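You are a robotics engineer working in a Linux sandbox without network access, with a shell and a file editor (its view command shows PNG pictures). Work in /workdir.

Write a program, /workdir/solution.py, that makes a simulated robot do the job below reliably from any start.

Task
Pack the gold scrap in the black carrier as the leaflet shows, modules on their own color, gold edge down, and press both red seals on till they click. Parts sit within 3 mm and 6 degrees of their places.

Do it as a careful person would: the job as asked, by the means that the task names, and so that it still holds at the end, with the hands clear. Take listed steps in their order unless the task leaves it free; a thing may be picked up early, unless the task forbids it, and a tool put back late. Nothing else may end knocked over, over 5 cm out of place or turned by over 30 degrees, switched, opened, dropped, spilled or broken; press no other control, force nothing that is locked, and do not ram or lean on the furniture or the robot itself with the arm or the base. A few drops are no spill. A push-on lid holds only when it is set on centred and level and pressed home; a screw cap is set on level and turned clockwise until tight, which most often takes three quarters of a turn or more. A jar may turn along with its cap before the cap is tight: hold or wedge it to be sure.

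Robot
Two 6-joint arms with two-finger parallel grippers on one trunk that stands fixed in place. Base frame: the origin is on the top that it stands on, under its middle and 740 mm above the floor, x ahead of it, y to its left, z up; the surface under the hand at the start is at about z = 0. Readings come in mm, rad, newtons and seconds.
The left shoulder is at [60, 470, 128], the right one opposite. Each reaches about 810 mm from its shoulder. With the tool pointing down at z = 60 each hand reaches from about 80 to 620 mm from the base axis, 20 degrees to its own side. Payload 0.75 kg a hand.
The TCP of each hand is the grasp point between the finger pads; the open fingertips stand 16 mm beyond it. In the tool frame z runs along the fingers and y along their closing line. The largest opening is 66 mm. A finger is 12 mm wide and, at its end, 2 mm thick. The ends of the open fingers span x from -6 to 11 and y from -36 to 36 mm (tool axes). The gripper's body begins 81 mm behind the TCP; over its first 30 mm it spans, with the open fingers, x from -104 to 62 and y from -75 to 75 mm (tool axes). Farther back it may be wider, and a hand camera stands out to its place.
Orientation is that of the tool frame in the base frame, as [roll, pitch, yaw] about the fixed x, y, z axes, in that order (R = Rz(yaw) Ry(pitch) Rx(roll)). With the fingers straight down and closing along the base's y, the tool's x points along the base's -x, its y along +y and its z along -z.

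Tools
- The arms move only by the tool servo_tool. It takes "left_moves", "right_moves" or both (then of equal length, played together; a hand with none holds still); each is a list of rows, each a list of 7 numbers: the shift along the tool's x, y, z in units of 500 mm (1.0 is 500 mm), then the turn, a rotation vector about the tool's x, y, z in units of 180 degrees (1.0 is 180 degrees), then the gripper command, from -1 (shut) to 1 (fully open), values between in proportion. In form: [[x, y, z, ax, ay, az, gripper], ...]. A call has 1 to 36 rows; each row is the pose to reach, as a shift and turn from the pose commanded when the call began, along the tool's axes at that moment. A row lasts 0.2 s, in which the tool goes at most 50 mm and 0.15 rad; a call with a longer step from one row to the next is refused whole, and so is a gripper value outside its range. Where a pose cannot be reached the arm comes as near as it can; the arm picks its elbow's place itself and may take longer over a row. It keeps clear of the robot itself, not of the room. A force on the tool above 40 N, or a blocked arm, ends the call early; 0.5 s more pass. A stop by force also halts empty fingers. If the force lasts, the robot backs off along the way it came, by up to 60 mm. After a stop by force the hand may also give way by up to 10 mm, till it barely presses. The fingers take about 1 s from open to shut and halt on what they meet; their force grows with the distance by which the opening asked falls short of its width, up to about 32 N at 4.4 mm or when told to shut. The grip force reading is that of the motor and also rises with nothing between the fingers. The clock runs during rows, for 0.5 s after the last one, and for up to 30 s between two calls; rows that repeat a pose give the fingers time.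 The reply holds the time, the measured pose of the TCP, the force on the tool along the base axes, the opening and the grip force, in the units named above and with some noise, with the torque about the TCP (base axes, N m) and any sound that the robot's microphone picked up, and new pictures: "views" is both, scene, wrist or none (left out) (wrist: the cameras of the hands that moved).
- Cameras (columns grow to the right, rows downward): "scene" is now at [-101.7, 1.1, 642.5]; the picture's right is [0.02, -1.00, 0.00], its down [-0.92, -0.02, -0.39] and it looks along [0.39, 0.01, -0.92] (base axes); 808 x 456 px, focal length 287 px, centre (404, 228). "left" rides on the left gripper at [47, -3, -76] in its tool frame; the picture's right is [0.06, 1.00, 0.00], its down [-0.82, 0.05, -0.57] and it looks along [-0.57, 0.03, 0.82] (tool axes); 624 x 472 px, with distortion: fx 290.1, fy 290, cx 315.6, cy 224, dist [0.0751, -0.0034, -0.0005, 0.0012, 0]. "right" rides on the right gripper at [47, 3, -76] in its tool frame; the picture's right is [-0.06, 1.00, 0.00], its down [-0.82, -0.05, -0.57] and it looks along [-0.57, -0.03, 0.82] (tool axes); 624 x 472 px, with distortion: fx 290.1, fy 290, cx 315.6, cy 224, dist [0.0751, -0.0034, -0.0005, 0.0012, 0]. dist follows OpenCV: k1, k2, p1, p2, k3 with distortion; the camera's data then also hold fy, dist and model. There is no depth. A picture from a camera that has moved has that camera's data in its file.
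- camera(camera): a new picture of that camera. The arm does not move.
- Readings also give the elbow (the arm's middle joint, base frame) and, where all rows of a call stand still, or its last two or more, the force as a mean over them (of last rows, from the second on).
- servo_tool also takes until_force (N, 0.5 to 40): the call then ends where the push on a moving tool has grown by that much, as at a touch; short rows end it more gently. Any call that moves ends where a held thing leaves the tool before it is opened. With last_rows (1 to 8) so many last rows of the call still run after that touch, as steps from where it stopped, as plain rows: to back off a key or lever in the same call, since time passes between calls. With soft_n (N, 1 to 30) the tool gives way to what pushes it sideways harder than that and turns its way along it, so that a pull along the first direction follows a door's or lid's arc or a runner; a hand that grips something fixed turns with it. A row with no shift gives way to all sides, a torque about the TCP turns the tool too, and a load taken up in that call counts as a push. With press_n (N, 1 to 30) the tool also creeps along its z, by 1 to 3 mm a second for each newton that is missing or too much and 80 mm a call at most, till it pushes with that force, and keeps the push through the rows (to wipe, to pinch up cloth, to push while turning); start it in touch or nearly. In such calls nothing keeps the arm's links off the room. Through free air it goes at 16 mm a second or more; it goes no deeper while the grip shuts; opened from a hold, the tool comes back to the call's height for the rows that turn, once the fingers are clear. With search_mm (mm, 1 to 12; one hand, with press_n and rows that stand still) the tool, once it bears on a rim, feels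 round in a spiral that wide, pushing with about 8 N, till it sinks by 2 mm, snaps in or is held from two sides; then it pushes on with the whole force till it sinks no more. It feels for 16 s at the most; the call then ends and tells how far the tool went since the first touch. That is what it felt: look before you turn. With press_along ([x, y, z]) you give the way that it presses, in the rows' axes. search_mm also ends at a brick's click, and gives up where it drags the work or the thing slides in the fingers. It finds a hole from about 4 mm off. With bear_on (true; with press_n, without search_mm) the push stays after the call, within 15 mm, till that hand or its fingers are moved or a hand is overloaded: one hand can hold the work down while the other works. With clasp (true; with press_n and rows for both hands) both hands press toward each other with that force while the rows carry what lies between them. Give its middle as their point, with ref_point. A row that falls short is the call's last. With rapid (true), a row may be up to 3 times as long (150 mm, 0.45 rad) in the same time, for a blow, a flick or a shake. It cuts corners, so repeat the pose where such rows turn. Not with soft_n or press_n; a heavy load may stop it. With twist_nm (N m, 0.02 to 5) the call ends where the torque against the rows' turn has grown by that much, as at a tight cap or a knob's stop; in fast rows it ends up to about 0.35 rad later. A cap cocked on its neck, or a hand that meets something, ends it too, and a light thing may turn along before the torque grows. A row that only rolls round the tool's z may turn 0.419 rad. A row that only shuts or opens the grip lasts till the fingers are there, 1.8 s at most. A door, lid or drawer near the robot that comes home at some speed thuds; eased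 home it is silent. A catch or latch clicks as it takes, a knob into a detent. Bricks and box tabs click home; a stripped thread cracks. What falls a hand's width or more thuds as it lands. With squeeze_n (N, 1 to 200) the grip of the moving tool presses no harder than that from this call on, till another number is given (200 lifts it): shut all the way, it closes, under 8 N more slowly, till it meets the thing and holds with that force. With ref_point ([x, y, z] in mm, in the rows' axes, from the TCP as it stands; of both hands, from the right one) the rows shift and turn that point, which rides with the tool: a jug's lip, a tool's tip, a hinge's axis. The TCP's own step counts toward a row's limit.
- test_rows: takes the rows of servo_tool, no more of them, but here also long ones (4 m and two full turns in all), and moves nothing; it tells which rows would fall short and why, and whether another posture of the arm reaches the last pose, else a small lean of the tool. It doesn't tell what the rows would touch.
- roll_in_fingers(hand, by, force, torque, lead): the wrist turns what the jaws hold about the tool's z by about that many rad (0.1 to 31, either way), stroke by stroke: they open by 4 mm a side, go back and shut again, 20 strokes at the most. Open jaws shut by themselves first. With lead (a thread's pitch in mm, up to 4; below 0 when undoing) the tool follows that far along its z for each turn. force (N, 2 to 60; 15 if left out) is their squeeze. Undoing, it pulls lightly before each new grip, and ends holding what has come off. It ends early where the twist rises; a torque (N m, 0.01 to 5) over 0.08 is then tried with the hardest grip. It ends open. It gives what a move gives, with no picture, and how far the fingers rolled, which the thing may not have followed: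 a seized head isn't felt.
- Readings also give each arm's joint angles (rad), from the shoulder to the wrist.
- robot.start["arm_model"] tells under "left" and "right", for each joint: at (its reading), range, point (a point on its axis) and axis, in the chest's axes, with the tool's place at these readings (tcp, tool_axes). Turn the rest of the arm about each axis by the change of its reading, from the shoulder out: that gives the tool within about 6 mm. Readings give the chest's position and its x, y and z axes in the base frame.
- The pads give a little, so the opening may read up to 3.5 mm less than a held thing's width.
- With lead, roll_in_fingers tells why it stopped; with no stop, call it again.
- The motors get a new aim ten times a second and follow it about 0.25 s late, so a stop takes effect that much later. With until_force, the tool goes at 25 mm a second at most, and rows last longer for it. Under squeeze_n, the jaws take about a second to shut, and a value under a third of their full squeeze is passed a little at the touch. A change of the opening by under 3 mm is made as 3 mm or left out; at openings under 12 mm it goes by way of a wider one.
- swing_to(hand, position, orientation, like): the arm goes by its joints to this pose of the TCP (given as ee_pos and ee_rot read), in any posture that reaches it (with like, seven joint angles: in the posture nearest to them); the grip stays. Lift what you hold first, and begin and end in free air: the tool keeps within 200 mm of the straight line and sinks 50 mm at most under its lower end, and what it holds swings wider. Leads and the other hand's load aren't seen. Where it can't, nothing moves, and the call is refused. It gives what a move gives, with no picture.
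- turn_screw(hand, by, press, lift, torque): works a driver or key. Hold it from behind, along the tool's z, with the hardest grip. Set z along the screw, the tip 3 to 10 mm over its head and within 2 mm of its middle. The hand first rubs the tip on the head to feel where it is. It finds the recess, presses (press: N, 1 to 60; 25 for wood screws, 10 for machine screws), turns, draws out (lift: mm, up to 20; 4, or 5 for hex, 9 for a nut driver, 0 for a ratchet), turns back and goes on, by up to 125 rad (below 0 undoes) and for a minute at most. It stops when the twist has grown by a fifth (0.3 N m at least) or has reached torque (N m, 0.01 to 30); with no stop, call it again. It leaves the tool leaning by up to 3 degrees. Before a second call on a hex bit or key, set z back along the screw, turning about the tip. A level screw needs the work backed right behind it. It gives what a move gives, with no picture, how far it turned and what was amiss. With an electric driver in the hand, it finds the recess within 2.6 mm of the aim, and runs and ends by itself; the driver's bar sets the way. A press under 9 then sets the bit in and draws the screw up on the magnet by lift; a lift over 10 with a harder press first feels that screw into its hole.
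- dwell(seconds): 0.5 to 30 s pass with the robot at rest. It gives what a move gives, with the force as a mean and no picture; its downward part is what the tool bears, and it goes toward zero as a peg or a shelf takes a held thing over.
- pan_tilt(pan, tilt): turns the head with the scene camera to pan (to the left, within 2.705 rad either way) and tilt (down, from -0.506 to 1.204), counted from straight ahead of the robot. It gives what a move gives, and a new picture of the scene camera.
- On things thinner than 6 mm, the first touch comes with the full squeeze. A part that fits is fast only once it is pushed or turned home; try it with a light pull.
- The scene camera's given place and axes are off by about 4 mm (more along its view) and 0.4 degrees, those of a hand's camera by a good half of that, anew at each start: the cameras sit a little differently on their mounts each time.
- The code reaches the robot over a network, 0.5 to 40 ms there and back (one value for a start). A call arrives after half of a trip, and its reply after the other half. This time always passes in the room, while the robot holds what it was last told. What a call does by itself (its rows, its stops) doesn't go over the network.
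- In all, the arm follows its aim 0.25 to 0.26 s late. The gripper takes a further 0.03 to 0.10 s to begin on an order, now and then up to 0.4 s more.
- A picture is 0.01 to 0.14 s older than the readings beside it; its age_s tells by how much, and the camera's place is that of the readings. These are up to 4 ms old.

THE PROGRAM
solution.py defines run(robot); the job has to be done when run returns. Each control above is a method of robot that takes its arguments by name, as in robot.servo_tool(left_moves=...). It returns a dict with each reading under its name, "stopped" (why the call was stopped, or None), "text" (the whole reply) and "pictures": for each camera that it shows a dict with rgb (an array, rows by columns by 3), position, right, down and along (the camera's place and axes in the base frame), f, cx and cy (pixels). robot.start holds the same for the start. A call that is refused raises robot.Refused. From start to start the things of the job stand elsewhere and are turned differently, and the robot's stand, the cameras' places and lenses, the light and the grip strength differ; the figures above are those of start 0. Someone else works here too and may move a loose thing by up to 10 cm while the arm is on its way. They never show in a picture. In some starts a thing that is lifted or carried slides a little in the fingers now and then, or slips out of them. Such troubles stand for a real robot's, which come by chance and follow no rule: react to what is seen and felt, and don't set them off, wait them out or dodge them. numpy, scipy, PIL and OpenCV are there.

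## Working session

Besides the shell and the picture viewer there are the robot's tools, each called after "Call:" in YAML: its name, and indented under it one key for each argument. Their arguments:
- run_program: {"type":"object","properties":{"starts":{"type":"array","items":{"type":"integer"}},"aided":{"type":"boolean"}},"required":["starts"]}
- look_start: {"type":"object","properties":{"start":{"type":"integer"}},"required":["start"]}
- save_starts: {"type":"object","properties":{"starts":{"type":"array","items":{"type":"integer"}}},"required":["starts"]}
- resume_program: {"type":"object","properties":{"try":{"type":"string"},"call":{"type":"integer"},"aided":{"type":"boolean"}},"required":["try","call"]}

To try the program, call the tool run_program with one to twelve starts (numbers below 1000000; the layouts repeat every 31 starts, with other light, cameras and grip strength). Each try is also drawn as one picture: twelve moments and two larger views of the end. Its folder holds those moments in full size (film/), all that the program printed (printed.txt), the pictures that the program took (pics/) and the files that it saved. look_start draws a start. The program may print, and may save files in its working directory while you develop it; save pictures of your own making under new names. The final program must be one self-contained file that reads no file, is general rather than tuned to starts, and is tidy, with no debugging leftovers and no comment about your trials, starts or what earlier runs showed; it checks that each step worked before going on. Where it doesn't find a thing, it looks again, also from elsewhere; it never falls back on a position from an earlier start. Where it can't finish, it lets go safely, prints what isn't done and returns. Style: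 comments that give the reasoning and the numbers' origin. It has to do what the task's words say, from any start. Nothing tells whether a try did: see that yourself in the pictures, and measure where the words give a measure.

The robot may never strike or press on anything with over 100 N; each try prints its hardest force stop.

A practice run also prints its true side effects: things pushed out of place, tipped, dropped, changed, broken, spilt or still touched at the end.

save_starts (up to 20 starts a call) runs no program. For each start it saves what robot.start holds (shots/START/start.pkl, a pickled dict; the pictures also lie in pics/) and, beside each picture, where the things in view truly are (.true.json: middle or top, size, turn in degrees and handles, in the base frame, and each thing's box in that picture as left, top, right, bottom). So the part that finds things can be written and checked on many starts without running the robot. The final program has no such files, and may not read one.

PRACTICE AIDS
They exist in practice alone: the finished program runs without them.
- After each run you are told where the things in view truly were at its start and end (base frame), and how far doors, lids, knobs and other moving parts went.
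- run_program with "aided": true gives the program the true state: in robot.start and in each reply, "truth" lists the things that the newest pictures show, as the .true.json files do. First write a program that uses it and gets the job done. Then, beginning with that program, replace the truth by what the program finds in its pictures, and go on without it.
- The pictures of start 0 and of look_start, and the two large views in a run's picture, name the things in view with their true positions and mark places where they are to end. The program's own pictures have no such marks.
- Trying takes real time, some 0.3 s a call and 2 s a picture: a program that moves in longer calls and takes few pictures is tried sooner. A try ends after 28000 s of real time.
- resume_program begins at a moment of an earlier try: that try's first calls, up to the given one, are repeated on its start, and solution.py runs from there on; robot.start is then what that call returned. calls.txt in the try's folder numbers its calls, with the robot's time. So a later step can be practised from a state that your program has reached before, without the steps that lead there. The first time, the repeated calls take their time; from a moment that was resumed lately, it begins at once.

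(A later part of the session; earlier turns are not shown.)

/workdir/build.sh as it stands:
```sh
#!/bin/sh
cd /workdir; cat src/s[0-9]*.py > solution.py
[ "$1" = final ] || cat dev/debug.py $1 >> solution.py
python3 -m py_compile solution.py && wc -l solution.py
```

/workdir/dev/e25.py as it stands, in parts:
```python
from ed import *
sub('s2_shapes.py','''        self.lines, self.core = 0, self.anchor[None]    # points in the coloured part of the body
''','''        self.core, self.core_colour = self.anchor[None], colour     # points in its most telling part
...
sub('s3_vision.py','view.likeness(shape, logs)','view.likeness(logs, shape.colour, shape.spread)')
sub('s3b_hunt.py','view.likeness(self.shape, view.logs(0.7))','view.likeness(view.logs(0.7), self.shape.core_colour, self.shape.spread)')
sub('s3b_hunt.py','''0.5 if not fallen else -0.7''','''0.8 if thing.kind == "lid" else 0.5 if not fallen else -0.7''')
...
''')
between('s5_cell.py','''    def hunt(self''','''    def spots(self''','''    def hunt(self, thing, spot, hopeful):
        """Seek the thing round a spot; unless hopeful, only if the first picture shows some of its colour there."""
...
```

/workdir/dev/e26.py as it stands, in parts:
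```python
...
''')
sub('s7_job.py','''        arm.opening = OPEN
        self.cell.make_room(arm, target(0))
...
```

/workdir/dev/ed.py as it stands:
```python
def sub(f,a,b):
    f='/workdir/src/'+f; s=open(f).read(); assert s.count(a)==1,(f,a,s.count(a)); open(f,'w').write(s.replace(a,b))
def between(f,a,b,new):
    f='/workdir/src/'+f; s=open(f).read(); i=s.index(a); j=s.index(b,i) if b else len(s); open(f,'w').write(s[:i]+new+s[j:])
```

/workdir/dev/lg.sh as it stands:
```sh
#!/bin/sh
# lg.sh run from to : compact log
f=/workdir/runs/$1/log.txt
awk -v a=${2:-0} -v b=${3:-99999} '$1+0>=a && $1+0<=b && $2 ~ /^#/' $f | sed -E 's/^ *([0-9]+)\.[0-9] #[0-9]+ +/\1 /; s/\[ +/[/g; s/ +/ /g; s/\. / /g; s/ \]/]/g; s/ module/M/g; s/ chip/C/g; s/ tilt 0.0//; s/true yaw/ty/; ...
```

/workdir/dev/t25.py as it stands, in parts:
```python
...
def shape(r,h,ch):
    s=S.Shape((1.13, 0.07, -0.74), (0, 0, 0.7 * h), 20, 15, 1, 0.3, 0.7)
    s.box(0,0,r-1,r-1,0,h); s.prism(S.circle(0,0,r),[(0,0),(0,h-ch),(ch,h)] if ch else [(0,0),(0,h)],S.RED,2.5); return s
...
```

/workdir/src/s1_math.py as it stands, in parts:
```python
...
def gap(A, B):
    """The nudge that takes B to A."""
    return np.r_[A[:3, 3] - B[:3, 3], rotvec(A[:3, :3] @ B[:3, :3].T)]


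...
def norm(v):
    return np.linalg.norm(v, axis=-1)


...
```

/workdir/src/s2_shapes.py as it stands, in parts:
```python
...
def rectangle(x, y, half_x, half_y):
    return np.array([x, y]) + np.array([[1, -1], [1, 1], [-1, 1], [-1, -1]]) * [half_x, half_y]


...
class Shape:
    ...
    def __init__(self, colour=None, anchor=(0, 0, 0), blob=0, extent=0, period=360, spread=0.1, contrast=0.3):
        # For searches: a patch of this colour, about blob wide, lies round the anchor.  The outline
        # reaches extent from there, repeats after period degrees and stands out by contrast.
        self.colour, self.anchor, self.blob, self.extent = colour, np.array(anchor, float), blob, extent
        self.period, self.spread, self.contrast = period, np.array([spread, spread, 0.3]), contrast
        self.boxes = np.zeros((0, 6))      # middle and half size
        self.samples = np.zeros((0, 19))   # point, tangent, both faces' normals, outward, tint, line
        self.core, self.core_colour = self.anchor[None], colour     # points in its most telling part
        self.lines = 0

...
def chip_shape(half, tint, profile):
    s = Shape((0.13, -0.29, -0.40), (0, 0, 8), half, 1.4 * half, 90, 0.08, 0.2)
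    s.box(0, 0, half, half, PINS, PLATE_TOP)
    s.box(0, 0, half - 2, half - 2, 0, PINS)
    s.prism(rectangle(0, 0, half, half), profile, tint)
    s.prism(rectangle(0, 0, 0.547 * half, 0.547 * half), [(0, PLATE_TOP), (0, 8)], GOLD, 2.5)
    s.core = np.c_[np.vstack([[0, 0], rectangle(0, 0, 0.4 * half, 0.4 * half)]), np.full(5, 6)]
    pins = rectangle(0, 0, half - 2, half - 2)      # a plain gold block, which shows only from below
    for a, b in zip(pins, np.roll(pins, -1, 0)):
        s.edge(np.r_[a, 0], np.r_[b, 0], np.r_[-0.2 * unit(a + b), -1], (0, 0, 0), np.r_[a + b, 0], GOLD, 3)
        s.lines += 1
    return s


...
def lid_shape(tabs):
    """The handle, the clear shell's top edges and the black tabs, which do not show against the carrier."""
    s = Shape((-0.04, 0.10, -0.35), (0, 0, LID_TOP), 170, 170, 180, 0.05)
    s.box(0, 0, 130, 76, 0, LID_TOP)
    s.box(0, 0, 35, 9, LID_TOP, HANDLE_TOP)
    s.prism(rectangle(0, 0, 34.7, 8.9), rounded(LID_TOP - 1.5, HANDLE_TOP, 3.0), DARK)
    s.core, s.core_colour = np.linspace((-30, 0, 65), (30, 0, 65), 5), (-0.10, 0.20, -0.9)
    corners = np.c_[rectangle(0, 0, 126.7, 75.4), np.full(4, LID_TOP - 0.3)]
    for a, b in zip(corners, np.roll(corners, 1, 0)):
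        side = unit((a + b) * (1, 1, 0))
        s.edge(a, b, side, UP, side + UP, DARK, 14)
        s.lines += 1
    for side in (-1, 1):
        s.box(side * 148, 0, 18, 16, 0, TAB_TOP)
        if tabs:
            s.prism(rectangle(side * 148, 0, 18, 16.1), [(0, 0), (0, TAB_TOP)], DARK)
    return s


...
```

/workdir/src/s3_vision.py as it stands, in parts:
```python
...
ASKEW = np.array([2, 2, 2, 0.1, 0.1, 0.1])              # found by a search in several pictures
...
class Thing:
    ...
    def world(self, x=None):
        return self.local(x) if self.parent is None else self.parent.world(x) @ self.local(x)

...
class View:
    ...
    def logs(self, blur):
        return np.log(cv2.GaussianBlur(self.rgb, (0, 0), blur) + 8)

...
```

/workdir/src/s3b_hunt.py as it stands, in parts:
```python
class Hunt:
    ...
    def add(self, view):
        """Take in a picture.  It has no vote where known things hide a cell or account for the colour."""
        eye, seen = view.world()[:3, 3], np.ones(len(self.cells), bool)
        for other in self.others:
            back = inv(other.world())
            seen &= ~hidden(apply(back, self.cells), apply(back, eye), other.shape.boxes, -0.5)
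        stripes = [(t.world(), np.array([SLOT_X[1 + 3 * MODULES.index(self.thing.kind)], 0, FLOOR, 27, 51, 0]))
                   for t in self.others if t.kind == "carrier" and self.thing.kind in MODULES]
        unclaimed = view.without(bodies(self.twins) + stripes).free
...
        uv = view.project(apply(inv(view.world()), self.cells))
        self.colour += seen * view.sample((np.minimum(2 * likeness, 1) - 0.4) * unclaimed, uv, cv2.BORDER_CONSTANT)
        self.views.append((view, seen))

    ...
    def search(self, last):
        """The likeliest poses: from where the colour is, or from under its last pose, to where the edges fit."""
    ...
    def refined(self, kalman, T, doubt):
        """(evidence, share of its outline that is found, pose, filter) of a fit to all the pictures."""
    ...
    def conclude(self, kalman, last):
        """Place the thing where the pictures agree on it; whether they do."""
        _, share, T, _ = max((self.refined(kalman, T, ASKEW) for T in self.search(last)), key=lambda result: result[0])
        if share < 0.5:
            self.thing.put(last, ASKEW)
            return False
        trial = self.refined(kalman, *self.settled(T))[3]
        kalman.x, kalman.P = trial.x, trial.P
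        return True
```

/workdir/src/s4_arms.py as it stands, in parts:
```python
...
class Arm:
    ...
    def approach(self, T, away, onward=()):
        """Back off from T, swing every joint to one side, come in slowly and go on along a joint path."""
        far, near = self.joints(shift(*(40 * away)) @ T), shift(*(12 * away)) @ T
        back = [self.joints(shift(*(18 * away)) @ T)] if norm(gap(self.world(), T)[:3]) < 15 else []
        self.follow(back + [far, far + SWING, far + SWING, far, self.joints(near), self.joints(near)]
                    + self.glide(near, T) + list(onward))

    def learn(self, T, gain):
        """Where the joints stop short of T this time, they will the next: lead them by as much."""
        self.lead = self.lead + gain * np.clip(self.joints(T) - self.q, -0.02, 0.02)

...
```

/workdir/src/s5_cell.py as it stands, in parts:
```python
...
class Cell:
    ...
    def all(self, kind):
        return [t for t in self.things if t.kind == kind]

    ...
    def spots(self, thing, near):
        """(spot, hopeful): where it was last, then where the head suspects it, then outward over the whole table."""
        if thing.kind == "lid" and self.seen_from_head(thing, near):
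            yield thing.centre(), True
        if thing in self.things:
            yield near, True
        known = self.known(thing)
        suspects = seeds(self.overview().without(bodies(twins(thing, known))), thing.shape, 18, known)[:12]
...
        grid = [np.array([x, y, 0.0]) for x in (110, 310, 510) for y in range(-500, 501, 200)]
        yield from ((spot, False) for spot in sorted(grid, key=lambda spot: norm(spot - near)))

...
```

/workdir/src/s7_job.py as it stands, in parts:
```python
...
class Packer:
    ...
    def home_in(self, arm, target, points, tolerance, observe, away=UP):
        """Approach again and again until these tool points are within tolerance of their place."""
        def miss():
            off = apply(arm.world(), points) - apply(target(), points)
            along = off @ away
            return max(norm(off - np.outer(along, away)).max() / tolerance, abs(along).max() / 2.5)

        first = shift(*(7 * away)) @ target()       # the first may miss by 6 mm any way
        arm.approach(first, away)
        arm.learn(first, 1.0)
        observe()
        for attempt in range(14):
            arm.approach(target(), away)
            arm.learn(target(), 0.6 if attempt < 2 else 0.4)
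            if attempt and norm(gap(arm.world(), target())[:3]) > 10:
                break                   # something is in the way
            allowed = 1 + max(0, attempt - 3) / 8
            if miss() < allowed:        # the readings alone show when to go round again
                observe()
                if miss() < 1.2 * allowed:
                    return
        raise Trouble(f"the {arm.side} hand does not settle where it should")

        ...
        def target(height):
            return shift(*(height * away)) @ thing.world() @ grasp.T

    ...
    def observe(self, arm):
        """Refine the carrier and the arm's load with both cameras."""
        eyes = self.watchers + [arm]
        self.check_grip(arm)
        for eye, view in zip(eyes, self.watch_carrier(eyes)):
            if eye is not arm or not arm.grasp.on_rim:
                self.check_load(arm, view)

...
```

```bash
cd /workdir/dev; cat > e29.py <<'EOF'
from ed import *
sub('s2_shapes.py','self.core, self.core_colour = self.anchor[None], colour     # points','self.core, self.core_colours = self.anchor[None], [colour]      # points')
sub('s2_shapes.py','''s.core, s.core_colour = np.linspace((-30, 0, 65), (30, 0, 65), 5), (-0.10, 0.20, -0.9)''','''s.core, s.core_colours = np.linspace((-30, 0, 65), (30, 0, 65), 5), [(-0.10, 0.20, -0.9)]''')
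sub('s2_shapes.py','''    pins = rectangle(0, 0, half - 2''','''    s.core_colours += [(0.09, -0.26, 0.05), (-0.08, -0.12, 0.5)]        # gold mirrors the lamps, up to a white glint
    pins = rectangle(0, 0, half - 2''')
sub('s3b_hunt.py','''        likeness = cv2.GaussianBlur(view.likeness(view.logs(0.7), self.shape.core_colour, self.shape.spread), (0, 0), 2)
''','''        likeness = [view.likeness(view.logs(0.7), colour, self.shape.spread) for colour in self.shape.core_colours]
        likeness = cv2.GaussianBlur(np.max(likeness, 0), (0, 0), 2)
''')
sub('s5_cell.py','''        yield from ((spot, False) for spot in sorted(suspects, key=lambda spot: norm((spot - near)[:2]) > 250)[:4])
''','''        yield from zip(sorted(suspects, key=lambda spot: norm((spot - near)[:2]) > 250), (True, False, False, False))
''')
sub('s7_job.py','''        observe()
        for attempt in range(14):
            arm.approach(target(), away)
            arm.learn(target(), 0.6 if attempt < 2 else 0.4)
            if attempt and norm(gap(arm.world(), target())[:3]) > 10:
                break                   # something is in the way
''','''        observe()
        short = []
        for attempt in range(14):
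            arm.approach(target(), away)
            arm.learn(target(), 0.6 if attempt < 2 else 0.4)
            off = gap(arm.world(), target())[:3]
            short.append(off @ away > 4)        # twice what it scatters by
            if attempt and (norm(off) > 10 or all(short[-2:])):
                break                   # something is in the way
''')
EOF
python3 e29.py; OMP_NUM_THREADS=1 python3 idx.py c23.pkl 023 > /tmp/c23.txt; grep -E "large|small" /tmp/c23.txt | head -20;  OMP_NUM_THREADS=1 python3 h2.py c23.pkl $(grep -E "large|small" /tmp/c23.txt | awk '{print $1}') | cut -c1-120;  OMP_NUM_THREADS=1 python3 h2.py c19.pkl 6 7 23 38 31 | cut -c1-120
```

```text
1 start35 large c carry 125 3 [((365, -290, 8), 6)]
2 start35 small c  137 3 [((330, -263, 17), 34)]
14 start51 large c carry 129 3 [((357, -113, 8), 172)]
15 start51 large c carry 145 3 [((405, -49, 10), 10)]
16 start51 small c hover 158 4 [((268, -10, 18), 0)]
27 start56 large c hover 150 3 [((225, -141, 21), 8)]
28 start56 small c hover 170 4 [((190, -51, 18), 0)]
29 start56 small c carry 176 6 [((247, -257, 4), 0)]
BAD 1 large c v3 [-6. -1. -2.] t5/6 | *3.5/0.80 *3.5/0.81 *3.5/0.81 *3.4/0.80 13s
ok  2 small c v3 [-5. -0. -0.] t33/34 | *3.4/0.77 *3.4/0.77 *3.3/0.77 *3.3/0.77 10s
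ok  14 large c v3 [5. 2. 1.] t174/172 | *1.8/0.63 *1.7/0.64 *1.7/0.64 *1.6/0.63 13s
ok  15 large c v3 [ 4.  3. -2.] t10/10 | *3.7/0.74 *3.6/0.73 *3.7/0.74 *3.6/0.74 13s
ok  16 small c v3 [ 4.  4. -1.] t0/0 | *5.4/0.88 *5.1/0.87 *5.1/0.87 5.2/0.88 10s
ok  27 large c v3 [-3.  0. -1.] t8/8 | *3.8/0.82 *3.7/0.82 *3.7/0.81 *3.7/0.83 12s
ok  28 small c v3 [-3.  1. -2.] t0/0 | *4.9/0.85 *4.8/0.85 *4.7/0.85 *4.8/0.85 10s
ok  29 small c v3 [-3.  1. -0.] t0/0 | *2.9/0.61 *2.9/0.61 *2.8/0.62 *2.5/0.60 10s
ok  6 large c v3 [ 0. -2. -4.] t0/0 | *4.4/0.87 *4.3/0.86 *4.3/0.86 *4.3/0.85 13s
ok  7 small c v2 [-0. -1. -1.] t0/0 | *4.8/0.78 *4.8/0.78 *4.8/0.78 *4.7/0.78 7s
ok  23 small c v3 [-1.  1. -1.] t180/180 | *1.3/0.49 *1.6/0.49 *1.9/0.52 *1.6/0.48 10s
ok  38 large c v3 [ 1. -1. -0.] t175/175 | *1.4/0.63 *1.5/0.63 *1.4/0.63 *1.4/0.63 13s
ok  31 large c v2 [ 0. -0. -1.] t26/26 | *4.0/0.82 *4.1/0.83 *4.0/0.81 *4.0/0.83 9s
```

```bash
cd /workdir/dev; cat > e30.py <<'EOF'
from ed import *
sub('s3b_hunt.py','''        _, share, T, _ = max((self.refined(kalman, T, ASKEW) for T in self.search(last)), key=lambda result: result[0])
        if share < 0.5:
''','''        evidence, share, T, _ = max((self.refined(kalman, T, ASKEW) for T in self.search(last)), key=lambda r: r[0])
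        if share + evidence / 10 < 0.63:        # a wrong pose finds up to half of its outline, on faint edges
''')
EOF
python3 e30.py; cd ..; ./build.sh; rm -rf src_024; cp -r src src_024
```

```text
2293 solution.py
```

Call:
run_program:
  starts: [49,63,65,67,68,70,71,73,74,75,77,78]
  aided: true

```text
start 49: the program ran to its end; ended at 969 s after 579 calls; force stops 0; side effects: none; picture: runs/024_start49/film.png
truly, at the start (base frame, mm): shipping carrier middle [278.0, -67.0, 26.0], turned -91.0 degrees; memory module middle [285.0, -331.0, 23.0], turned -90.0 degrees; memory module middle [285.0, -409.0, 23.0], turned -90.0 degrees; memory module middle [285.0, -357.0, 23.0], turned -90.0 degrees; memory module middle [285.0, -435.0, 23.0], turned -90.0 degrees; memory module middle [285.0, -305.0, 23.0], turned -90.0 degrees; memory module middle [285.0, -383.0, 23.0], turned -90.0 degrees; large ceramic chip middle [430.0, -270.0, 20.0], turned -90.0 degrees; large ceramic chip middle [430.0, -415.0, 20.0], turned -90.0 degrees; small ceramic chip middle [415.0, -347.0, 19.0], turned -90.0 degrees; small ceramic chip middle [431.0, -474.0, 20.0], turned -91.0 degrees; keeper bar middle [449.0, 1.0, 8.0], turned -76.0 degrees; carrier lid middle [285.0, 243.0, 37.0], turned -4.0 degrees; press seal middle [398.0, -144.0, 9.0], turned -24.0 degrees; press seal middle [515.0, -393.0, 9.0], turned 152.0 degrees; packing leaflet middle [622.0, -105.0, 133.0], turned -90.0 degrees
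truly, at the end (base frame, mm): shipping carrier middle [279.0, -66.0, 26.0], turned -91.0 degrees; memory module middle [279.0, 33.0, 23.0], turned 89.0 degrees; memory module middle [279.0, -7.0, 23.0], turned -91.0 degrees; memory module middle [279.0, 13.0, 23.0], turned 89.0 degrees; memory module middle [278.0, -66.0, 23.0], turned -91.0 degrees; memory module middle [279.0, -26.0, 23.0], turned 89.0 degrees; memory module middle [279.0, -46.0, 23.0], turned -90.0 degrees; large ceramic chip middle [240.0, -114.0, 18.0], turned 179.0 degrees; large ceramic chip middle [316.0, -115.0, 18.0], turned -1.0 degrees; small ceramic chip middle [240.0, -164.0, 18.0], turned 179.0 degrees; small ceramic chip middle [315.0, -165.0, 18.0], turned 179.0 degrees; keeper bar middle [279.0, -16.0, 46.0], turned -91.0 degrees; carrier lid middle [278.0, -65.0, 45.0], turned 89.0 degrees; press seal middle [281.0, 86.0, 22.0], turned -110.0 degrees; press seal middle [277.0, -218.0, 22.0], turned -119.0 degrees
the blue module does not go down into its place
the right arm was stopped: stopped in row 6 (right hand): the held thing left the tool; the commanded pose is now the measured one
the blue module has slipped out
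the lid is not where it was
Packed and sealed.

start 63: the program ran to its end; ended at 1054 s after 631 calls; force stops 0; side effects: none; picture: runs/024_start63/film.png
truly, at the start (base frame, mm): shipping carrier middle [165.0, 169.0, 26.0], turned 171.0 degrees; memory module middle [235.0, -81.0, 23.0], turned -90.0 degrees; memory module middle [235.0, -159.0, 23.0], turned -90.0 degrees; memory module middle [235.0, -107.0, 23.0], turned -90.0 degrees; memory module middle [235.0, -185.0, 23.0], turned -90.0 degrees; memory module middle [235.0, -55.0, 23.0], turned -90.0 degrees; memory module middle [235.0, -133.0, 23.0], turned -90.0 degrees; large ceramic chip middle [382.0, -27.0, 20.0], turned -90.0 degrees; large ceramic chip middle [380.0, -165.0, 20.0], turned -90.0 degrees; small ceramic chip middle [378.0, -100.0, 20.0], turned -86.0 degrees; small ceramic chip middle [384.0, -228.0, 20.0], turned -82.0 degrees; keeper bar middle [383.0, 200.0, 8.0], turned -90.0 degrees; carrier lid middle [384.0, 552.0, 37.0], turned -26.0 degrees; press seal middle [275.0, 8.0, 9.0], turned -83.0 degrees; press seal middle [379.0, 84.0, 9.0], turned 77.0 degrees; packing leaflet middle [569.0, 170.0, 133.0], turned -90.0 degrees
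truly, at the end (base frame, mm): shipping carrier middle [164.0, 159.0, 26.0], turned 169.0 degrees; memory module middle [262.0, 139.0, 23.0], turned -11.0 degrees; memory module middle [223.0, 147.0, 23.0], turned -11.0 degrees; memory module middle [243.0, 143.0, 23.0], turned -11.0 degrees; memory module middle [165.0, 158.0, 23.0], turned -11.0 degrees; memory module middle [203.0, 151.0, 23.0], turned -11.0 degrees; memory module middle [184.0, 154.0, 23.0], turned -11.0 degrees; large ceramic chip middle [125.0, 206.0, 18.0], turned -11.0 degrees; large ceramic chip middle [110.0, 132.0, 18.0], turned -11.0 degrees; small ceramic chip middle [75.0, 215.0, 18.0], turned 169.0 degrees; small ceramic chip middle [59.0, 140.0, 18.0], turned -11.0 degrees; keeper bar middle [213.0, 150.0, 46.0], turned -11.0 degrees; carrier lid middle [163.0, 159.0, 45.0], turned 169.0 degrees; press seal middle [15.0, 188.0, 22.0], turned -95.0 degrees; press seal middle [313.0, 130.0, 22.0], turned -117.0 degrees
the green module does not go down into its place
the green module does not go down into its place
the green module does not go down into its place
Packed and sealed.

start 65: the program ran to its end; ended at 850 s after 535 calls; force stops 0; side effects: none; picture: runs/024_start65/film.png
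truly, at the start (base frame, mm): shipping carrier middle [284.0, -33.0, 26.0], turned -97.0 degrees; memory module middle [285.0, -281.0, 23.0], turned -90.0 degrees; memory module middle [285.0, -359.0, 23.0], turned -90.0 degrees; memory module middle [285.0, -307.0, 23.0], turned -90.0 degrees; memory module middle [285.0, -385.0, 23.0], turned -90.0 degrees; memory module middle [285.0, -255.0, 23.0], turned -90.0 degrees; memory module middle [285.0, -333.0, 23.0], turned -90.0 degrees; large ceramic chip middle [430.0, -220.0, 20.0], turned -90.0 degrees; large ceramic chip middle [430.0, -365.0, 20.0], turned -90.0 degrees; small ceramic chip middle [433.0, -292.0, 20.0], turned -90.0 degrees; small ceramic chip middle [430.0, -430.0, 20.0], turned -90.0 degrees; keeper bar middle [426.0, 82.0, 8.0], turned -87.0 degrees; carrier lid middle [420.0, 273.0, 37.0], turned -1.0 degrees; press seal middle [436.0, -55.0, 9.0], turned 45.0 degrees; press seal middle [474.0, 131.0, 9.0], turned 68.0 degrees; packing leaflet middle [614.0, -87.0, 133.0], turned -93.0 degrees
truly, at the end (base frame, mm): shipping carrier middle [283.0, -32.0, 26.0], turned -97.0 degrees; memory module middle [296.0, 67.0, 23.0], turned 83.0 degrees; memory module middle [291.0, 27.0, 23.0], turned 82.0 degrees; memory module middle [293.0, 47.0, 23.0], turned 83.0 degrees; memory module middle [284.0, -32.0, 23.0], turned -97.0 degrees; memory module middle [288.0, 7.0, 23.0], turned -98.0 degrees; memory module middle [286.0, -12.0, 23.0], turned 83.0 degrees; large ceramic chip middle [239.0, -75.0, 18.0], turned -8.0 degrees; large ceramic chip middle [314.0, -85.0, 18.0], turned 173.0 degrees; small ceramic chip middle [234.0, -125.0, 18.0], turned 83.0 degrees; small ceramic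 chip middle [308.0, -136.0, 18.0], turned -98.0 degrees; keeper bar middle [290.0, 16.0, 46.0], turned -97.0 degrees; carrier lid middle [283.0, -32.0, 45.0], turned 83.0 degrees; press seal middle [264.0, -183.0, 22.0], turned 82.0 degrees; press seal middle [303.0, 118.0, 22.0], turned -30.0 degrees
Packed and sealed.

start 67: the program ran to its end; ended at 1165 s after 684 calls; force stops 0; side effects: none; picture: runs/024_start67/film.png
truly, at the start (base frame, mm): shipping carrier middle [182.0, 106.0, 26.0], turned -85.0 degrees; memory module middle [285.0, -131.0, 23.0], turned -90.0 degrees; memory module middle [285.0, -209.0, 23.0], turned -90.0 degrees; memory module middle [285.0, -157.0, 23.0], turned -90.0 degrees; memory module middle [285.0, -235.0, 23.0], turned -90.0 degrees; memory module middle [285.0, -105.0, 23.0], turned -90.0 degrees; memory module middle [285.0, -183.0, 23.0], turned -90.0 degrees; large ceramic chip middle [430.0, -70.0, 20.0], turned -90.0 degrees; large ceramic chip middle [431.0, -213.0, 20.0], turned -86.0 degrees; small ceramic chip middle [425.0, -149.0, 20.0], turned -84.0 degrees; small ceramic chip middle [425.0, -278.0, 20.0], turned -79.0 degrees; keeper bar middle [417.0, 198.0, 8.0], turned -65.0 degrees; carrier lid middle [412.0, 425.0, 37.0], turned -1.0 degrees; press seal middle [452.0, 67.0, 9.0], turned -155.0 degrees; press seal middle [485.0, 8.0, 9.0], turned -45.0 degrees; packing leaflet middle [613.0, 101.0, 133.0], turned -89.0 degrees
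truly, at the end (base frame, mm): shipping carrier middle [275.0, 99.0, 26.0], turned -85.0 degrees; memory module middle [266.0, 198.0, 23.0], turned -84.0 degrees; memory module middle [270.0, 158.0, 23.0], turned 95.0 degrees; memory module middle [268.0, 178.0, 23.0], turned 95.0 degrees; memory module middle [275.0, 99.0, 23.0], turned -84.0 degrees; memory module middle [271.0, 139.0, 23.0], turned 95.0 degrees; memory module middle [273.0, 118.0, 23.0], turned 95.0 degrees; large ceramic chip middle [242.0, 47.0, 18.0], turned 6.0 degrees; large ceramic chip middle [318.0, 55.0, 18.0], turned 6.0 degrees; small ceramic chip middle [247.0, -3.0, 18.0], turned -175.0 degrees; small ceramic chip middle [322.0, 3.0, 18.0], turned -175.0 degrees; keeper bar middle [270.0, 148.0, 46.0], turned -85.0 degrees; carrier lid middle [274.0, 99.0, 45.0], turned -85.0 degrees; press seal middle [261.0, 250.0, 22.0], turned -153.0 degrees; press seal middle [289.0, -53.0, 22.0], turned 31.0 degrees
the carrier is not where it was
Packed and sealed.

start 68: the program ran to its end; ended at 1343 s after 729 calls; force stops 0; side effects: none; picture: runs/024_start68/film.png
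truly, at the start (base frame, mm): shipping carrier middle [183.0, 189.0, 26.0], turned -15.0 degrees; memory module middle [235.0, -81.0, 23.0], turned -90.0 degrees; memory module middle [235.0, -159.0, 23.0], turned -90.0 degrees; memory module middle [235.0, -107.0, 23.0], turned -90.0 degrees; memory module middle [235.0, -185.0, 23.0], turned -90.0 degrees; memory module middle [235.0, -55.0, 23.0], turned -90.0 degrees; memory module middle [235.0, -133.0, 23.0], turned -90.0 degrees; large ceramic chip middle [380.0, -18.0, 20.0], turned -96.0 degrees; large ceramic chip middle [380.0, -165.0, 20.0], turned -90.0 degrees; small ceramic chip middle [371.0, -99.0, 20.0], turned -86.0 degrees; small ceramic chip middle [380.0, -230.0, 20.0], turned -90.0 degrees; keeper bar middle [404.0, 274.0, 8.0], turned -97.0 degrees; carrier lid middle [298.0, 570.0, 37.0], turned 97.0 degrees; press seal middle [393.0, 164.0, 9.0], turned 89.0 degrees; press seal middle [551.0, -114.0, 9.0], turned -55.0 degrees; dead circuit board middle [600.0, -390.0, 8.0], turned -85.0 degrees
truly, at the end (base frame, mm): shipping carrier middle [181.0, 177.0, 26.0], turned -13.0 degrees; memory module middle [83.0, 200.0, 23.0], turned -13.0 degrees; memory module middle [122.0, 190.0, 23.0], turned -13.0 degrees; memory module middle [103.0, 195.0, 23.0], turned -13.0 degrees; memory module middle [181.0, 177.0, 23.0], turned -13.0 degrees; memory module middle [142.0, 186.0, 23.0], turned 167.0 degrees; memory module middle [162.0, 182.0, 23.0], turned -13.0 degrees; large ceramic chip middle [219.0, 130.0, 18.0], turned 167.0 degrees; large ceramic chip middle [236.0, 203.0, 18.0], turned -13.0 degrees; small ceramic chip middle [269.0, 118.0, 18.0], turned 167.0 degrees; small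 ceramic chip middle [285.0, 192.0, 18.0], turned -103.0 degrees; keeper bar middle [132.0, 188.0, 46.0], turned -13.0 degrees; carrier lid middle [181.0, 177.0, 45.0], turned 167.0 degrees; press seal middle [33.0, 211.0, 22.0], turned 103.0 degrees; press seal middle [329.0, 143.0, 22.0], turned 100.0 degrees
the green module does not go down into its place
the left hand does not settle where it should
the seal has not clicked
the seal has not clicked
the seal has not clicked
the seal has not clicked
the seal has not clicked
the seal has not clicked
Packed and sealed.

start 70: the program ran to its end; ended at 1079 s after 638 calls; force stops 0; side effects: none; picture: runs/024_start70/film.png
truly, at the start (base frame, mm): shipping carrier middle [197.0, 30.0, 26.0], turned -102.0 degrees; memory module middle [285.0, -231.0, 23.0], turned -90.0 degrees; memory module middle [285.0, -309.0, 23.0], turned -90.0 degrees; memory module middle [285.0, -257.0, 23.0], turned -90.0 degrees; memory module middle [285.0, -335.0, 23.0], turned -90.0 degrees; memory module middle [285.0, -205.0, 23.0], turned -90.0 degrees; memory module middle [285.0, -283.0, 23.0], turned -90.0 degrees; large ceramic chip middle [435.0, -172.0, 20.0], turned -94.0 degrees; large ceramic chip middle [425.0, -312.0, 20.0], turned -92.0 degrees; small ceramic chip middle [430.0, -245.0, 20.0], turned -90.0 degrees; small ceramic chip middle [436.0, -383.0, 20.0], turned -78.0 degrees; keeper bar middle [379.0, 119.0, 8.0], turned -76.0 degrees; carrier lid middle [330.0, 382.0, 37.0], turned -169.0 degrees; press seal middle [451.0, 3.0, 9.0], turned -109.0 degrees; press seal middle [632.0, -241.0, 9.0], turned -82.0 degrees; packing leaflet middle [619.0, 20.0, 133.0], turned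 -90.0 degrees
truly, at the end (base frame, mm): shipping carrier middle [198.0, 31.0, 26.0], turned -101.0 degrees; memory module middle [218.0, 129.0, 23.0], turned 78.0 degrees; memory module middle [210.0, 90.0, 23.0], turned -101.0 degrees; memory module middle [214.0, 110.0, 23.0], turned 79.0 degrees; memory module middle [198.0, 31.0, 23.0], turned -101.0 degrees; memory module middle [205.0, 70.0, 23.0], turned -102.0 degrees; memory module middle [201.0, 51.0, 23.0], turned -101.0 degrees; large ceramic chip middle [151.0, -9.0, 18.0], turned -11.0 degrees; large ceramic chip middle [225.0, -24.0, 18.0], turned -11.0 degrees; small ceramic chip middle [141.0, -58.0, 18.0], turned -101.0 degrees; small ceramic chip middle [216.0, -74.0, 18.0], turned 78.0 degrees; keeper bar middle [207.0, 79.0, 46.0], turned -101.0 degrees; carrier lid middle [197.0, 31.0, 45.0], turned 79.0 degrees; press seal middle [228.0, 180.0, 22.0], turned -142.0 degrees; press seal middle [167.0, -118.0, 22.0], turned -19.0 degrees
the green module does not go down into its place
the blue module does not go down into its place
Packed and sealed.

start 71: the program ran to its end; ended at 844 s after 509 calls; force stops 0; side effects: none; picture: runs/024_start71/film.png
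truly, at the start (base frame, mm): shipping carrier middle [299.0, -55.0, 26.0], turned -93.0 degrees; memory module middle [285.0, -331.0, 23.0], turned -90.0 degrees; memory module middle [285.0, -409.0, 23.0], turned -90.0 degrees; memory module middle [285.0, -357.0, 23.0], turned -90.0 degrees; memory module middle [285.0, -435.0, 23.0], turned -90.0 degrees; memory module middle [285.0, -305.0, 23.0], turned -90.0 degrees; memory module middle [285.0, -383.0, 23.0], turned -90.0 degrees; large ceramic chip middle [427.0, -270.0, 20.0], turned -92.0 degrees; large ceramic chip middle [431.0, -417.0, 20.0], turned -87.0 degrees; small ceramic chip middle [427.0, -350.0, 20.0], turned -90.0 degrees; small ceramic chip middle [430.0, -480.0, 20.0], turned -90.0 degrees; keeper bar middle [429.0, 34.0, 8.0], turned 90.0 degrees; carrier lid middle [259.0, 339.0, 37.0], turned 87.0 degrees; press seal middle [436.0, -189.0, 9.0], turned -29.0 degrees; press seal middle [527.0, -319.0, 9.0], turned -13.0 degrees; packing leaflet middle [588.0, -44.0, 133.0], turned -84.0 degrees
truly, at the end (base frame, mm): shipping carrier middle [299.0, -55.0, 26.0], turned -93.0 degrees; memory module middle [303.0, 45.0, 23.0], turned 87.0 degrees; memory module middle [301.0, 5.0, 23.0], turned -93.0 degrees; memory module middle [302.0, 25.0, 23.0], turned 87.0 degrees; memory module middle [300.0, -55.0, 23.0], turned 87.0 degrees; memory module middle [301.0, -15.0, 23.0], turned -93.0 degrees; memory module middle [300.0, -35.0, 23.0], turned 87.0 degrees; large ceramic chip middle [260.0, -102.0, 18.0], turned 178.0 degrees; large ceramic chip middle [335.0, -105.0, 18.0], turned -3.0 degrees; small ceramic chip middle [257.0, -152.0, 18.0], turned 177.0 degrees; small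 ceramic chip middle [332.0, -155.0, 18.0], turned 88.0 degrees; keeper bar middle [302.0, -5.0, 46.0], turned 88.0 degrees; carrier lid middle [299.0, -54.0, 45.0], turned -92.0 degrees; press seal middle [306.0, 97.0, 22.0], turned -122.0 degrees; press seal middle [293.0, -207.0, 22.0], turned 73.0 degrees
Packed and sealed.

start 73: the program ran to its end; ended at 868 s after 528 calls; force stops 1, the hardest at 43 N; side effects: none; picture: runs/024_start73/film.png
truly, at the start (base frame, mm): shipping carrier middle [278.0, -66.0, 26.0], turned -96.0 degrees; memory module middle [285.0, -331.0, 23.0], turned -90.0 degrees; memory module middle [285.0, -409.0, 23.0], turned -90.0 degrees; memory module middle [285.0, -357.0, 23.0], turned -90.0 degrees; memory module middle [285.0, -435.0, 23.0], turned -90.0 degrees; memory module middle [285.0, -305.0, 23.0], turned -90.0 degrees; memory module middle [285.0, -383.0, 23.0], turned -90.0 degrees; large ceramic chip middle [430.0, -270.0, 20.0], turned -90.0 degrees; large ceramic chip middle [430.0, -415.0, 20.0], turned -90.0 degrees; small ceramic chip middle [430.0, -345.0, 20.0], turned -90.0 degrees; small ceramic chip middle [423.0, -475.0, 20.0], turned -100.0 degrees; keeper bar middle [412.0, -43.0, 8.0], turned 98.0 degrees; carrier lid middle [305.0, 256.0, 37.0], turned 17.0 degrees; press seal middle [498.0, -212.0, 9.0], turned 29.0 degrees; press seal middle [345.0, -274.0, 9.0], turned -71.0 degrees; hank of wire middle [671.0, -469.0, 6.0], turned -43.0 degrees
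truly, at the end (base frame, mm): shipping carrier middle [279.0, -66.0, 26.0], turned -96.0 degrees; memory module middle [288.0, 33.0, 23.0], turned 84.0 degrees; memory module middle [284.0, -7.0, 23.0], turned -96.0 degrees; memory module middle [286.0, 13.0, 23.0], turned 84.0 degrees; memory module middle [278.0, -66.0, 23.0], turned 85.0 degrees; memory module middle [282.0, -27.0, 23.0], turned -96.0 degrees; memory module middle [281.0, -46.0, 23.0], turned -95.0 degrees; large ceramic chip middle [236.0, -110.0, 18.0], turned -6.0 degrees; large ceramic chip middle [311.0, -118.0, 18.0], turned 174.0 degrees; small ceramic chip middle [232.0, -161.0, 18.0], turned 174.0 degrees; small ceramic chip middle [307.0, -168.0, 18.0], turned 84.0 degrees; keeper bar middle [284.0, -16.0, 46.0], turned 85.0 degrees; carrier lid middle [278.0, -67.0, 45.0], turned 84.0 degrees; press seal middle [293.0, 85.0, 22.0], turned -73.0 degrees; press seal middle [264.0, -217.0, 22.0], turned 113.0 degrees
the seal does not go down into its place
Packed and sealed.

start 74: the program ran to its end; ended at 1041 s after 628 calls; force stops 0; side effects: none; picture: runs/024_start74/film.png
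truly, at the start (base frame, mm): shipping carrier middle [236.0, -30.0, 26.0], turned 76.0 degrees; memory module middle [285.0, -281.0, 23.0], turned -90.0 degrees; memory module middle [285.0, -359.0, 23.0], turned -90.0 degrees; memory module middle [285.0, -307.0, 23.0], turned -90.0 degrees; memory module middle [285.0, -385.0, 23.0], turned -90.0 degrees; memory module middle [285.0, -255.0, 23.0], turned -90.0 degrees; memory module middle [285.0, -333.0, 23.0], turned -90.0 degrees; large ceramic chip middle [426.0, -222.0, 20.0], turned -92.0 degrees; large ceramic chip middle [427.0, -356.0, 20.0], turned -87.0 degrees; small ceramic chip middle [430.0, -295.0, 20.0], turned -90.0 degrees; small ceramic chip middle [432.0, -418.0, 20.0], turned -91.0 degrees; keeper bar middle [454.0, 143.0, 8.0], turned 109.0 degrees; carrier lid middle [311.0, 350.0, 37.0], turned -96.0 degrees; press seal middle [476.0, -14.0, 9.0], turned 79.0 degrees; press seal middle [591.0, -315.0, 9.0], turned 127.0 degrees; packing leaflet middle [612.0, -35.0, 133.0], turned -91.0 degrees
truly, at the end (base frame, mm): shipping carrier middle [234.0, -35.0, 26.0], turned 75.0 degrees; memory module middle [209.0, -132.0, 23.0], turned 75.0 degrees; memory module middle [218.0, -93.0, 23.0], turned 76.0 degrees; memory module middle [214.0, -113.0, 23.0], turned 75.0 degrees; memory module middle [233.0, -36.0, 23.0], turned 75.0 degrees; memory module middle [223.0, -74.0, 23.0], turned -105.0 degrees; memory module middle [229.0, -55.0, 23.0], turned 75.0 degrees; large ceramic chip middle [282.0, 1.0, 18.0], turned -15.0 degrees; large ceramic chip middle [210.0, 20.0, 18.0], turned -14.0 degrees; small ceramic chip middle [295.0, 51.0, 18.0], turned -15.0 degrees; small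 ceramic chip middle [221.0, 69.0, 18.0], turned -105.0 degrees; keeper bar middle [222.0, -83.0, 46.0], turned 75.0 degrees; carrier lid middle [234.0, -36.0, 45.0], turned 75.0 degrees; press seal middle [196.0, -182.0, 22.0], turned 91.0 degrees; press seal middle [272.0, 112.0, 22.0], turned -28.0 degrees
the green module does not go down into its place
Packed and sealed.

start 75: the program ran to its end; ended at 963 s after 605 calls; force stops 0; side effects: none; picture: runs/024_start75/film.png
truly, at the start (base frame, mm): shipping carrier middle [211.0, -60.0, 26.0], turned -89.0 degrees; memory module middle [285.0, -331.0, 23.0], turned -90.0 degrees; memory module middle [285.0, -409.0, 23.0], turned -90.0 degrees; memory module middle [285.0, -357.0, 23.0], turned -90.0 degrees; memory module middle [285.0, -435.0, 23.0], turned -90.0 degrees; memory module middle [285.0, -305.0, 23.0], turned -90.0 degrees; memory module middle [285.0, -383.0, 23.0], turned -90.0 degrees; large ceramic chip middle [430.0, -270.0, 20.0], turned -90.0 degrees; large ceramic chip middle [431.0, -413.0, 20.0], turned -95.0 degrees; small ceramic chip middle [426.0, -347.0, 20.0], turned -94.0 degrees; small ceramic chip middle [430.0, -482.0, 20.0], turned -89.0 degrees; keeper bar middle [394.0, -127.0, 8.0], turned 52.0 degrees; carrier lid middle [312.0, 280.0, 37.0], turned 1.0 degrees; press seal middle [331.0, 3.0, 9.0], turned -110.0 degrees; press seal middle [580.0, -326.0, 9.0], turned -114.0 degrees
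truly, at the end (base frame, mm): shipping carrier middle [211.0, -61.0, 26.0], turned -89.0 degrees; memory module middle [209.0, 39.0, 23.0], turned -89.0 degrees; memory module middle [210.0, -2.0, 23.0], turned 91.0 degrees; memory module middle [210.0, 18.0, 23.0], turned -89.0 degrees; memory module middle [212.0, -61.0, 23.0], turned 91.0 degrees; memory module middle [211.0, -21.0, 23.0], turned 91.0 degrees; memory module middle [211.0, -42.0, 23.0], turned -89.0 degrees; large ceramic chip middle [175.0, -111.0, 18.0], turned 1.0 degrees; large ceramic chip middle [250.0, -109.0, 18.0], turned -179.0 degrees; small ceramic chip middle [176.0, -162.0, 18.0], turned 91.0 degrees; small ceramic chip middle [252.0, -160.0, 18.0], turned -179.0 degrees; keeper bar middle [210.0, -12.0, 46.0], turned 91.0 degrees; carrier lid middle [211.0, -62.0, 45.0], turned -88.0 degrees; press seal middle [208.0, 91.0, 22.0], turned -41.0 degrees; press seal middle [214.0, -213.0, 22.0], turned -95.0 degrees
Packed and sealed.

start 77: the program did not end by itself; ended at 62 s after 31 calls; force stops 0; side effects: none; picture: runs/024_start77/film.png
truly, at the start (base frame, mm): shipping carrier middle [265.0, -73.0, 26.0], turned 81.0 degrees; memory module middle [285.0, -331.0, 23.0], turned -90.0 degrees; memory module middle [285.0, -409.0, 23.0], turned -90.0 degrees; memory module middle [285.0, -357.0, 23.0], turned -90.0 degrees; memory module middle [285.0, -435.0, 23.0], turned -90.0 degrees; memory module middle [285.0, -305.0, 23.0], turned -90.0 degrees; memory module middle [285.0, -383.0, 23.0], turned -90.0 degrees; large ceramic chip middle [430.0, -270.0, 20.0], turned -90.0 degrees; large ceramic chip middle [430.0, -415.0, 20.0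], turned -90.0 degrees; small ceramic chip middle [430.0, -345.0, 20.0], turned -90.0 degrees; small ceramic chip middle [430.0, -480.0, 20.0], turned -90.0 degrees; keeper bar middle [411.0, -36.0, 8.0], turned 79.0 degrees; carrier lid middle [196.0, 276.0, 37.0], turned -175.0 degrees; press seal middle [474.0, -131.0, 9.0], turned 68.0 degrees; press seal middle [477.0, -35.0, 9.0], turned -117.0 degrees
truly, at the end (base frame, mm): shipping carrier middle [265.0, -73.0, 26.0], turned 81.0 degrees; memory module middle [285.0, -331.0, 23.0], turned -90.0 degrees; memory module middle [285.0, -409.0, 23.0], turned -90.0 degrees; memory module middle [285.0, -357.0, 23.0], turned -90.0 degrees; memory module middle [285.0, -435.0, 23.0], turned -90.0 degrees; memory module middle [285.0, -305.0, 23.0], turned -90.0 degrees; memory module middle [285.0, -383.0, 23.0], turned -90.0 degrees; large ceramic chip middle [430.0, -270.0, 20.0], turned -90.0 degrees; large ceramic chip middle [430.0, -415.0, 20.0], turned -90.0 degrees; small ceramic chip middle [430.0, -345.0, 20.0], turned -90.0 degrees; small ceramic chip middle [430.0, -480.0, 20.0], turned -90.0 degrees; keeper bar middle [411.0, -36.0, 8.0], turned 79.0 degrees; carrier lid middle [196.0, 276.0, 37.0], turned -175.0 degrees; press seal middle [474.0, -131.0, 9.0], turned 68.0 degrees; press seal middle [477.0, -35.0, 9.0], turned -117.0 degrees; hank of wire middle [671.0, -469.0, 6.0], turned -43.0 degrees

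start 78: the program ran to its end; ended at 1082 s after 693 calls; force stops 0; side effects: none; picture: runs/024_start78/film.png
truly, at the start (base frame, mm): shipping carrier middle [246.0, -75.0, 26.0], turned -111.0 degrees; memory module middle [285.0, -331.0, 23.0], turned -90.0 degrees; memory module middle [285.0, -409.0, 23.0], turned -90.0 degrees; memory module middle [285.0, -357.0, 23.0], turned -90.0 degrees; memory module middle [292.0, -436.0, 23.0], turned -90.0 degrees; memory module middle [285.0, -305.0, 23.0], turned -90.0 degrees; memory module middle [285.0, -383.0, 23.0], turned -90.0 degrees; large ceramic chip middle [432.0, -266.0, 20.0], turned -86.0 degrees; large ceramic chip middle [430.0, -415.0, 20.0], turned -90.0 degrees; small ceramic chip middle [421.0, -347.0, 20.0], turned -91.0 degrees; small ceramic chip middle [430.0, -480.0, 20.0], turned -90.0 degrees; keeper bar middle [440.0, 11.0, 8.0], turned -87.0 degrees; carrier lid middle [285.0, 278.0, 37.0], turned 154.0 degrees; press seal middle [458.0, -153.0, 9.0], turned 129.0 degrees; press seal middle [504.0, -353.0, 9.0], turned -148.0 degrees
truly, at the end (base frame, mm): shipping carrier middle [246.0, -75.0, 26.0], turned -111.0 degrees; memory module middle [283.0, 19.0, 23.0], turned -111.0 degrees; memory module middle [269.0, -19.0, 23.0], turned 69.0 degrees; memory module middle [276.0, 0.0, 23.0], turned -111.0 degrees; memory module middle [247.0, -75.0, 23.0], turned 69.0 degrees; memory module middle [262.0, -38.0, 23.0], turned 69.0 degrees; memory module middle [254.0, -56.0, 23.0], turned -111.0 degrees; large ceramic chip middle [194.0, -106.0, 18.0], turned -21.0 degrees; large ceramic chip middle [264.0, -135.0, 18.0], turned -21.0 degrees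; small ceramic chip middle [175.0, -153.0, 18.0], turned 159.0 degrees; small ceramic chip middle [245.0, -181.0, 18.0], turned -112.0 degrees; keeper bar middle [265.0, -28.0, 46.0], turned -111.0 degrees; carrier lid middle [247.0, -74.0, 45.0], turned -111.0 degrees; press seal middle [302.0, 66.0, 22.0], turned 14.0 degrees; press seal middle [191.0, -217.0, 22.0], turned -83.0 degrees
the small chip does not sit right
Packed and sealed.
```

```bash
cd /workdir; ls runs/024_start77 | head -40 | tr '\n' ' '; echo; cat runs/024_start77/printed.txt | tail; tail -5 runs/024_start77/calls.txt | cut -c1-200; tail -8 runs/024_start77/log.txt | cut -c1-200; ls -la --time-style=full-iso runs/024_start77 | awk '{print $7,$9}' | sort | sed -n '1,2p;$p'; free -m; df -h /workdir | tail -1
```

```text
calls.txt film film.png log.txt ov001.jpg ov002.jpg ov003.jpg ov004.jpg ov005.jpg ov006.jpg ov007.jpg ov008.jpg ov009.jpg ov010.jpg ov011.jpg ov012.jpg pics printed.txt solution.py st001.pkl st002.pkl st003.pkl st004.pkl st005.pkl st006.pkl st007.pkl st008.pkl st009.pkl st010.pkl st011.pkl st012.pkl 
27 51.6 s camera
28 56.5 s servo_tool
29 56.5 s camera
30 61.6 s servo_tool
31 61.6 s camera
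  48.6 #25   look 9 scene
  48.6 #25 hunt small chip? [ 438. -346.   18.] True
  51.6 #27   look 10 right
  51.6 #27    FAIL carrier0 8/8e0.7s0.8 8/8e0.7s0.2 [269.8 -72.9   0. ] yaw 81.7 tilt 0.0  ERR [4.8 0.1 0. ] true yaw 81.0 tilt 0
  56.5 #29   look 11 right
  56.5 #29    ok   carrier0 108/128e2.1s1.3 109/128e2.7s1.1 [269.9 -72.7   0. ] yaw 81.7 tilt 0.0  ERR [4.9 0.3 0. ] true yaw 81.0 tilt 0
  61.6 #31   look 12 right
  61.6 #31    ok   carrier0 35/38e1.7s1.6 35/38e1.7s1.1 [270.1 -72.5   0. ] yaw 81.7 tilt 0.0  ERR [5.1 0.5 0. ] true yaw 81.0 tilt 0
 
00:00:00.000000000 calls.txt
05:06:37.070526148 .
               total        used        free      shared  buff/cache   available
Mem:            3984         363        3640          13         209        3621
Swap:              0           0           0
/dev/vda        252G   19G   63G  24% /
```

```bash
cd /workdir && t=$(grep -m1 "PACK seal" runs/024_start68/log.txt | awk '{print int($1)}'); W=200 dev/lg.sh 024_start68 $t 9999 | grep -E "PACK|take|insert|pressed|snap|pop|TROUBLE|press_home|misfit|plan|!!" | head -70
```

```text
989 misfit [-0.4 -0.5 0.2] z [-0.5 -1.1 0.8 1.4] 
989 PACK seal1 [-152 0 13.2] yaw 0.0
989 plan direct 107 0.2
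989 take left seal1 G([0 0 8.] z [0.17 0 -0.98] x [-0.98 0 -0.17]) [0 0 1.]
1010 insert left [-152 0 13.2] yaw 0.0
1022 misfit [0.6 -0.3 2] z [2 2 2 2.] F [-0.4, -0.3, 1.8] w 17.2 aim-q [-0.6 0.3 0.7]
1026 pressed [0.43 -1.17 -6.91] [1.2, 3.3, 13.6] 16.8
1028 pressed [-0.32 -0.1 -2.11] [1.3, 5.6, 21.5] 16.8
1031 pressed [0 -0.22 0] [1.2, 6.5, 26.3] 16.8
1038 misfit [-0.6 -0.1 1.9] z [1.9 1.9 1.9 1.9] 
1038 press_home seal1
1050 pressed [-0.98 -0.9 -6.43] [0.2, 4.6, 17.0] 0.0
1053 pressed [0 -0.2 -0] [-0.5, 5.7, 21.0] 0.0
1056 pressed [0.29 -0.41 -0] [-0.3, 9.0, 29.2] 0.0
1059 pressed [0 -0.32 0] [0.2, 10.6, 33.2] 0.0
1062 TROUBLE the seal has not clicked
1062 PACK seal1 [-152 0 13.2] yaw 0.0
1062 misfit [-0.1 -0.1 0.4] z [0.4 0.4 0.4 0.4] 
1064 misfit [0.3 0.3 1.1] z [1.1 1.1 1.1 1.1] 
1064 press_home seal1
1077 pressed [-1.38 -1.43 -8.3] [0.9, 3.9, 18.5] 0.0
1080 pressed [0.09 -0.3 -0.01] [-0.3, 6.0, 23.1] 0.0
1082 pressed [-0.1 -0.42 -0.1] [0.6, 5.8, 28.0] 0.0
1085 pressed [-0.01 -0.3 -0.01] [-0.4, 9.4, 32.8] 0.0
1089 TROUBLE the seal has not clicked
1089 PACK seal1 [-152 0 13.2] yaw 0.0
1089 misfit [0 -0.1 0.6] z [0.6 0.6 0.6 0.6] 
1090 misfit [0.2 0.1 1.2] z [1.2 1.2 1.2 1.2] 
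1090 press_home seal1
1103 pressed [-1.57 -0.74 -7.71] [0.8, 4.9, 18.0] 0.0
1106 pressed [0.1 -0.22 0.01] [-1.0, 5.1, 18.0] 0.0
1109 pressed [-0.11 -0.7 -0.11] [-1.0, 8.7, 28.0] 0.0
1112 pressed [-0.11 -0.3 -0.11] [0.0, 7.8, 31.3] 0.0
1115 TROUBLE the seal has not clicked
1115 PACK seal1 [-152 0 13.2] yaw 0.0
1115 misfit [0.1 -0.2 0.4] z [0.4 0.4 0.4 0.4] 
1117 misfit [0.1 0.3 1.1] z [1.1 1.1 1.1 1.1] 
1117 press_home seal1
1129 pressed [-1.88 -1.69 -7.9] [-2.0, 3.5, 14.8] 0.0
1132 pressed [0.09 -0.3 -0.11] [-0.8, 6.6, 23.6] 0.0
1135 pressed [-0.1 -0.43 -0.19] [-1.4, 8.5, 31.0] 0.0
1138 pressed [0 -0.32 0] [-1.2, 10.1, 31.2] 0.0
1141 TROUBLE the seal has not clicked
1141 PACK seal1 [-152 0 13.2] yaw 0.0
1141 misfit [0 -0.3 0.5] z [0.5 0.5 0.5 0.5] 
1143 misfit [-0.1 -0.2 1.3] z [1.3 1.3 1.3 1.3] 
1143 press_home seal1
1156 pressed [-1.78 -0.48 -7.9] [1.4, 4.6, 15.0] 0.0
1159 pressed [0.09 -0.41 -0.01] [0.3, 6.7, 24.0] 0.0
1162 pressed [0 -0.53 0.31] [-0.3, 8.7, 30.0] 0.0
1165 pressed [-0.01 -0.41 -0] [0.2, 7.9, 28.5] 0.0
1168 TROUBLE the seal has not clicked
1168 PACK seal1 [-152 0 13.2] yaw 0.0
1168 misfit [-0.1 -0.5 0.4] z [0.4 0.4 0.4 0.4] 
1169 misfit [0.3 0.3 -1.5] z [-1.5 -1.5 -1.5 -1.5] 
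1169 press_home seal1
1182 pressed [-1.88 -1.29 -6.92] [0.2, 4.1, 15.9] 0.0
1185 pressed [0.1 -0.34 -0.09] [0.0, 5.7, 22.9] 0.0
1188 pressed [0.09 -0.21 -0.01] [0.2, 8.4, 29.6] 0.0
1191 pressed [0.09 -0.31 -0.2] [0.6, 9.9, 32.5] 0.0
1194 TROUBLE the seal has not clicked
1194 PACK seal1 [-152 0 13.2] yaw 0.0
1194 misfit [0 -0.4 0.5] z [0.5 0.5 0.5 0.5] 
1196 misfit [0 0.1 1.5] z [1.5 1.5 1.5 1.5] 
1196 press_home seal1
1209 pressed [-1.58 -1.32 -8.2] [-0.5, 3.4, 16.5] 0.0
1212 pressed [0.19 -0.32 -0] [0.9, 5.7, 22.0] 0.0
1215 !! servo_tool None ['heard: snap']
1215 pressed [0.19 -0.23 -0.2] [1.2, 9.5, 30.8] 0.0
1218 PACK seal0 [152 0 13.2] yaw 0.0
```

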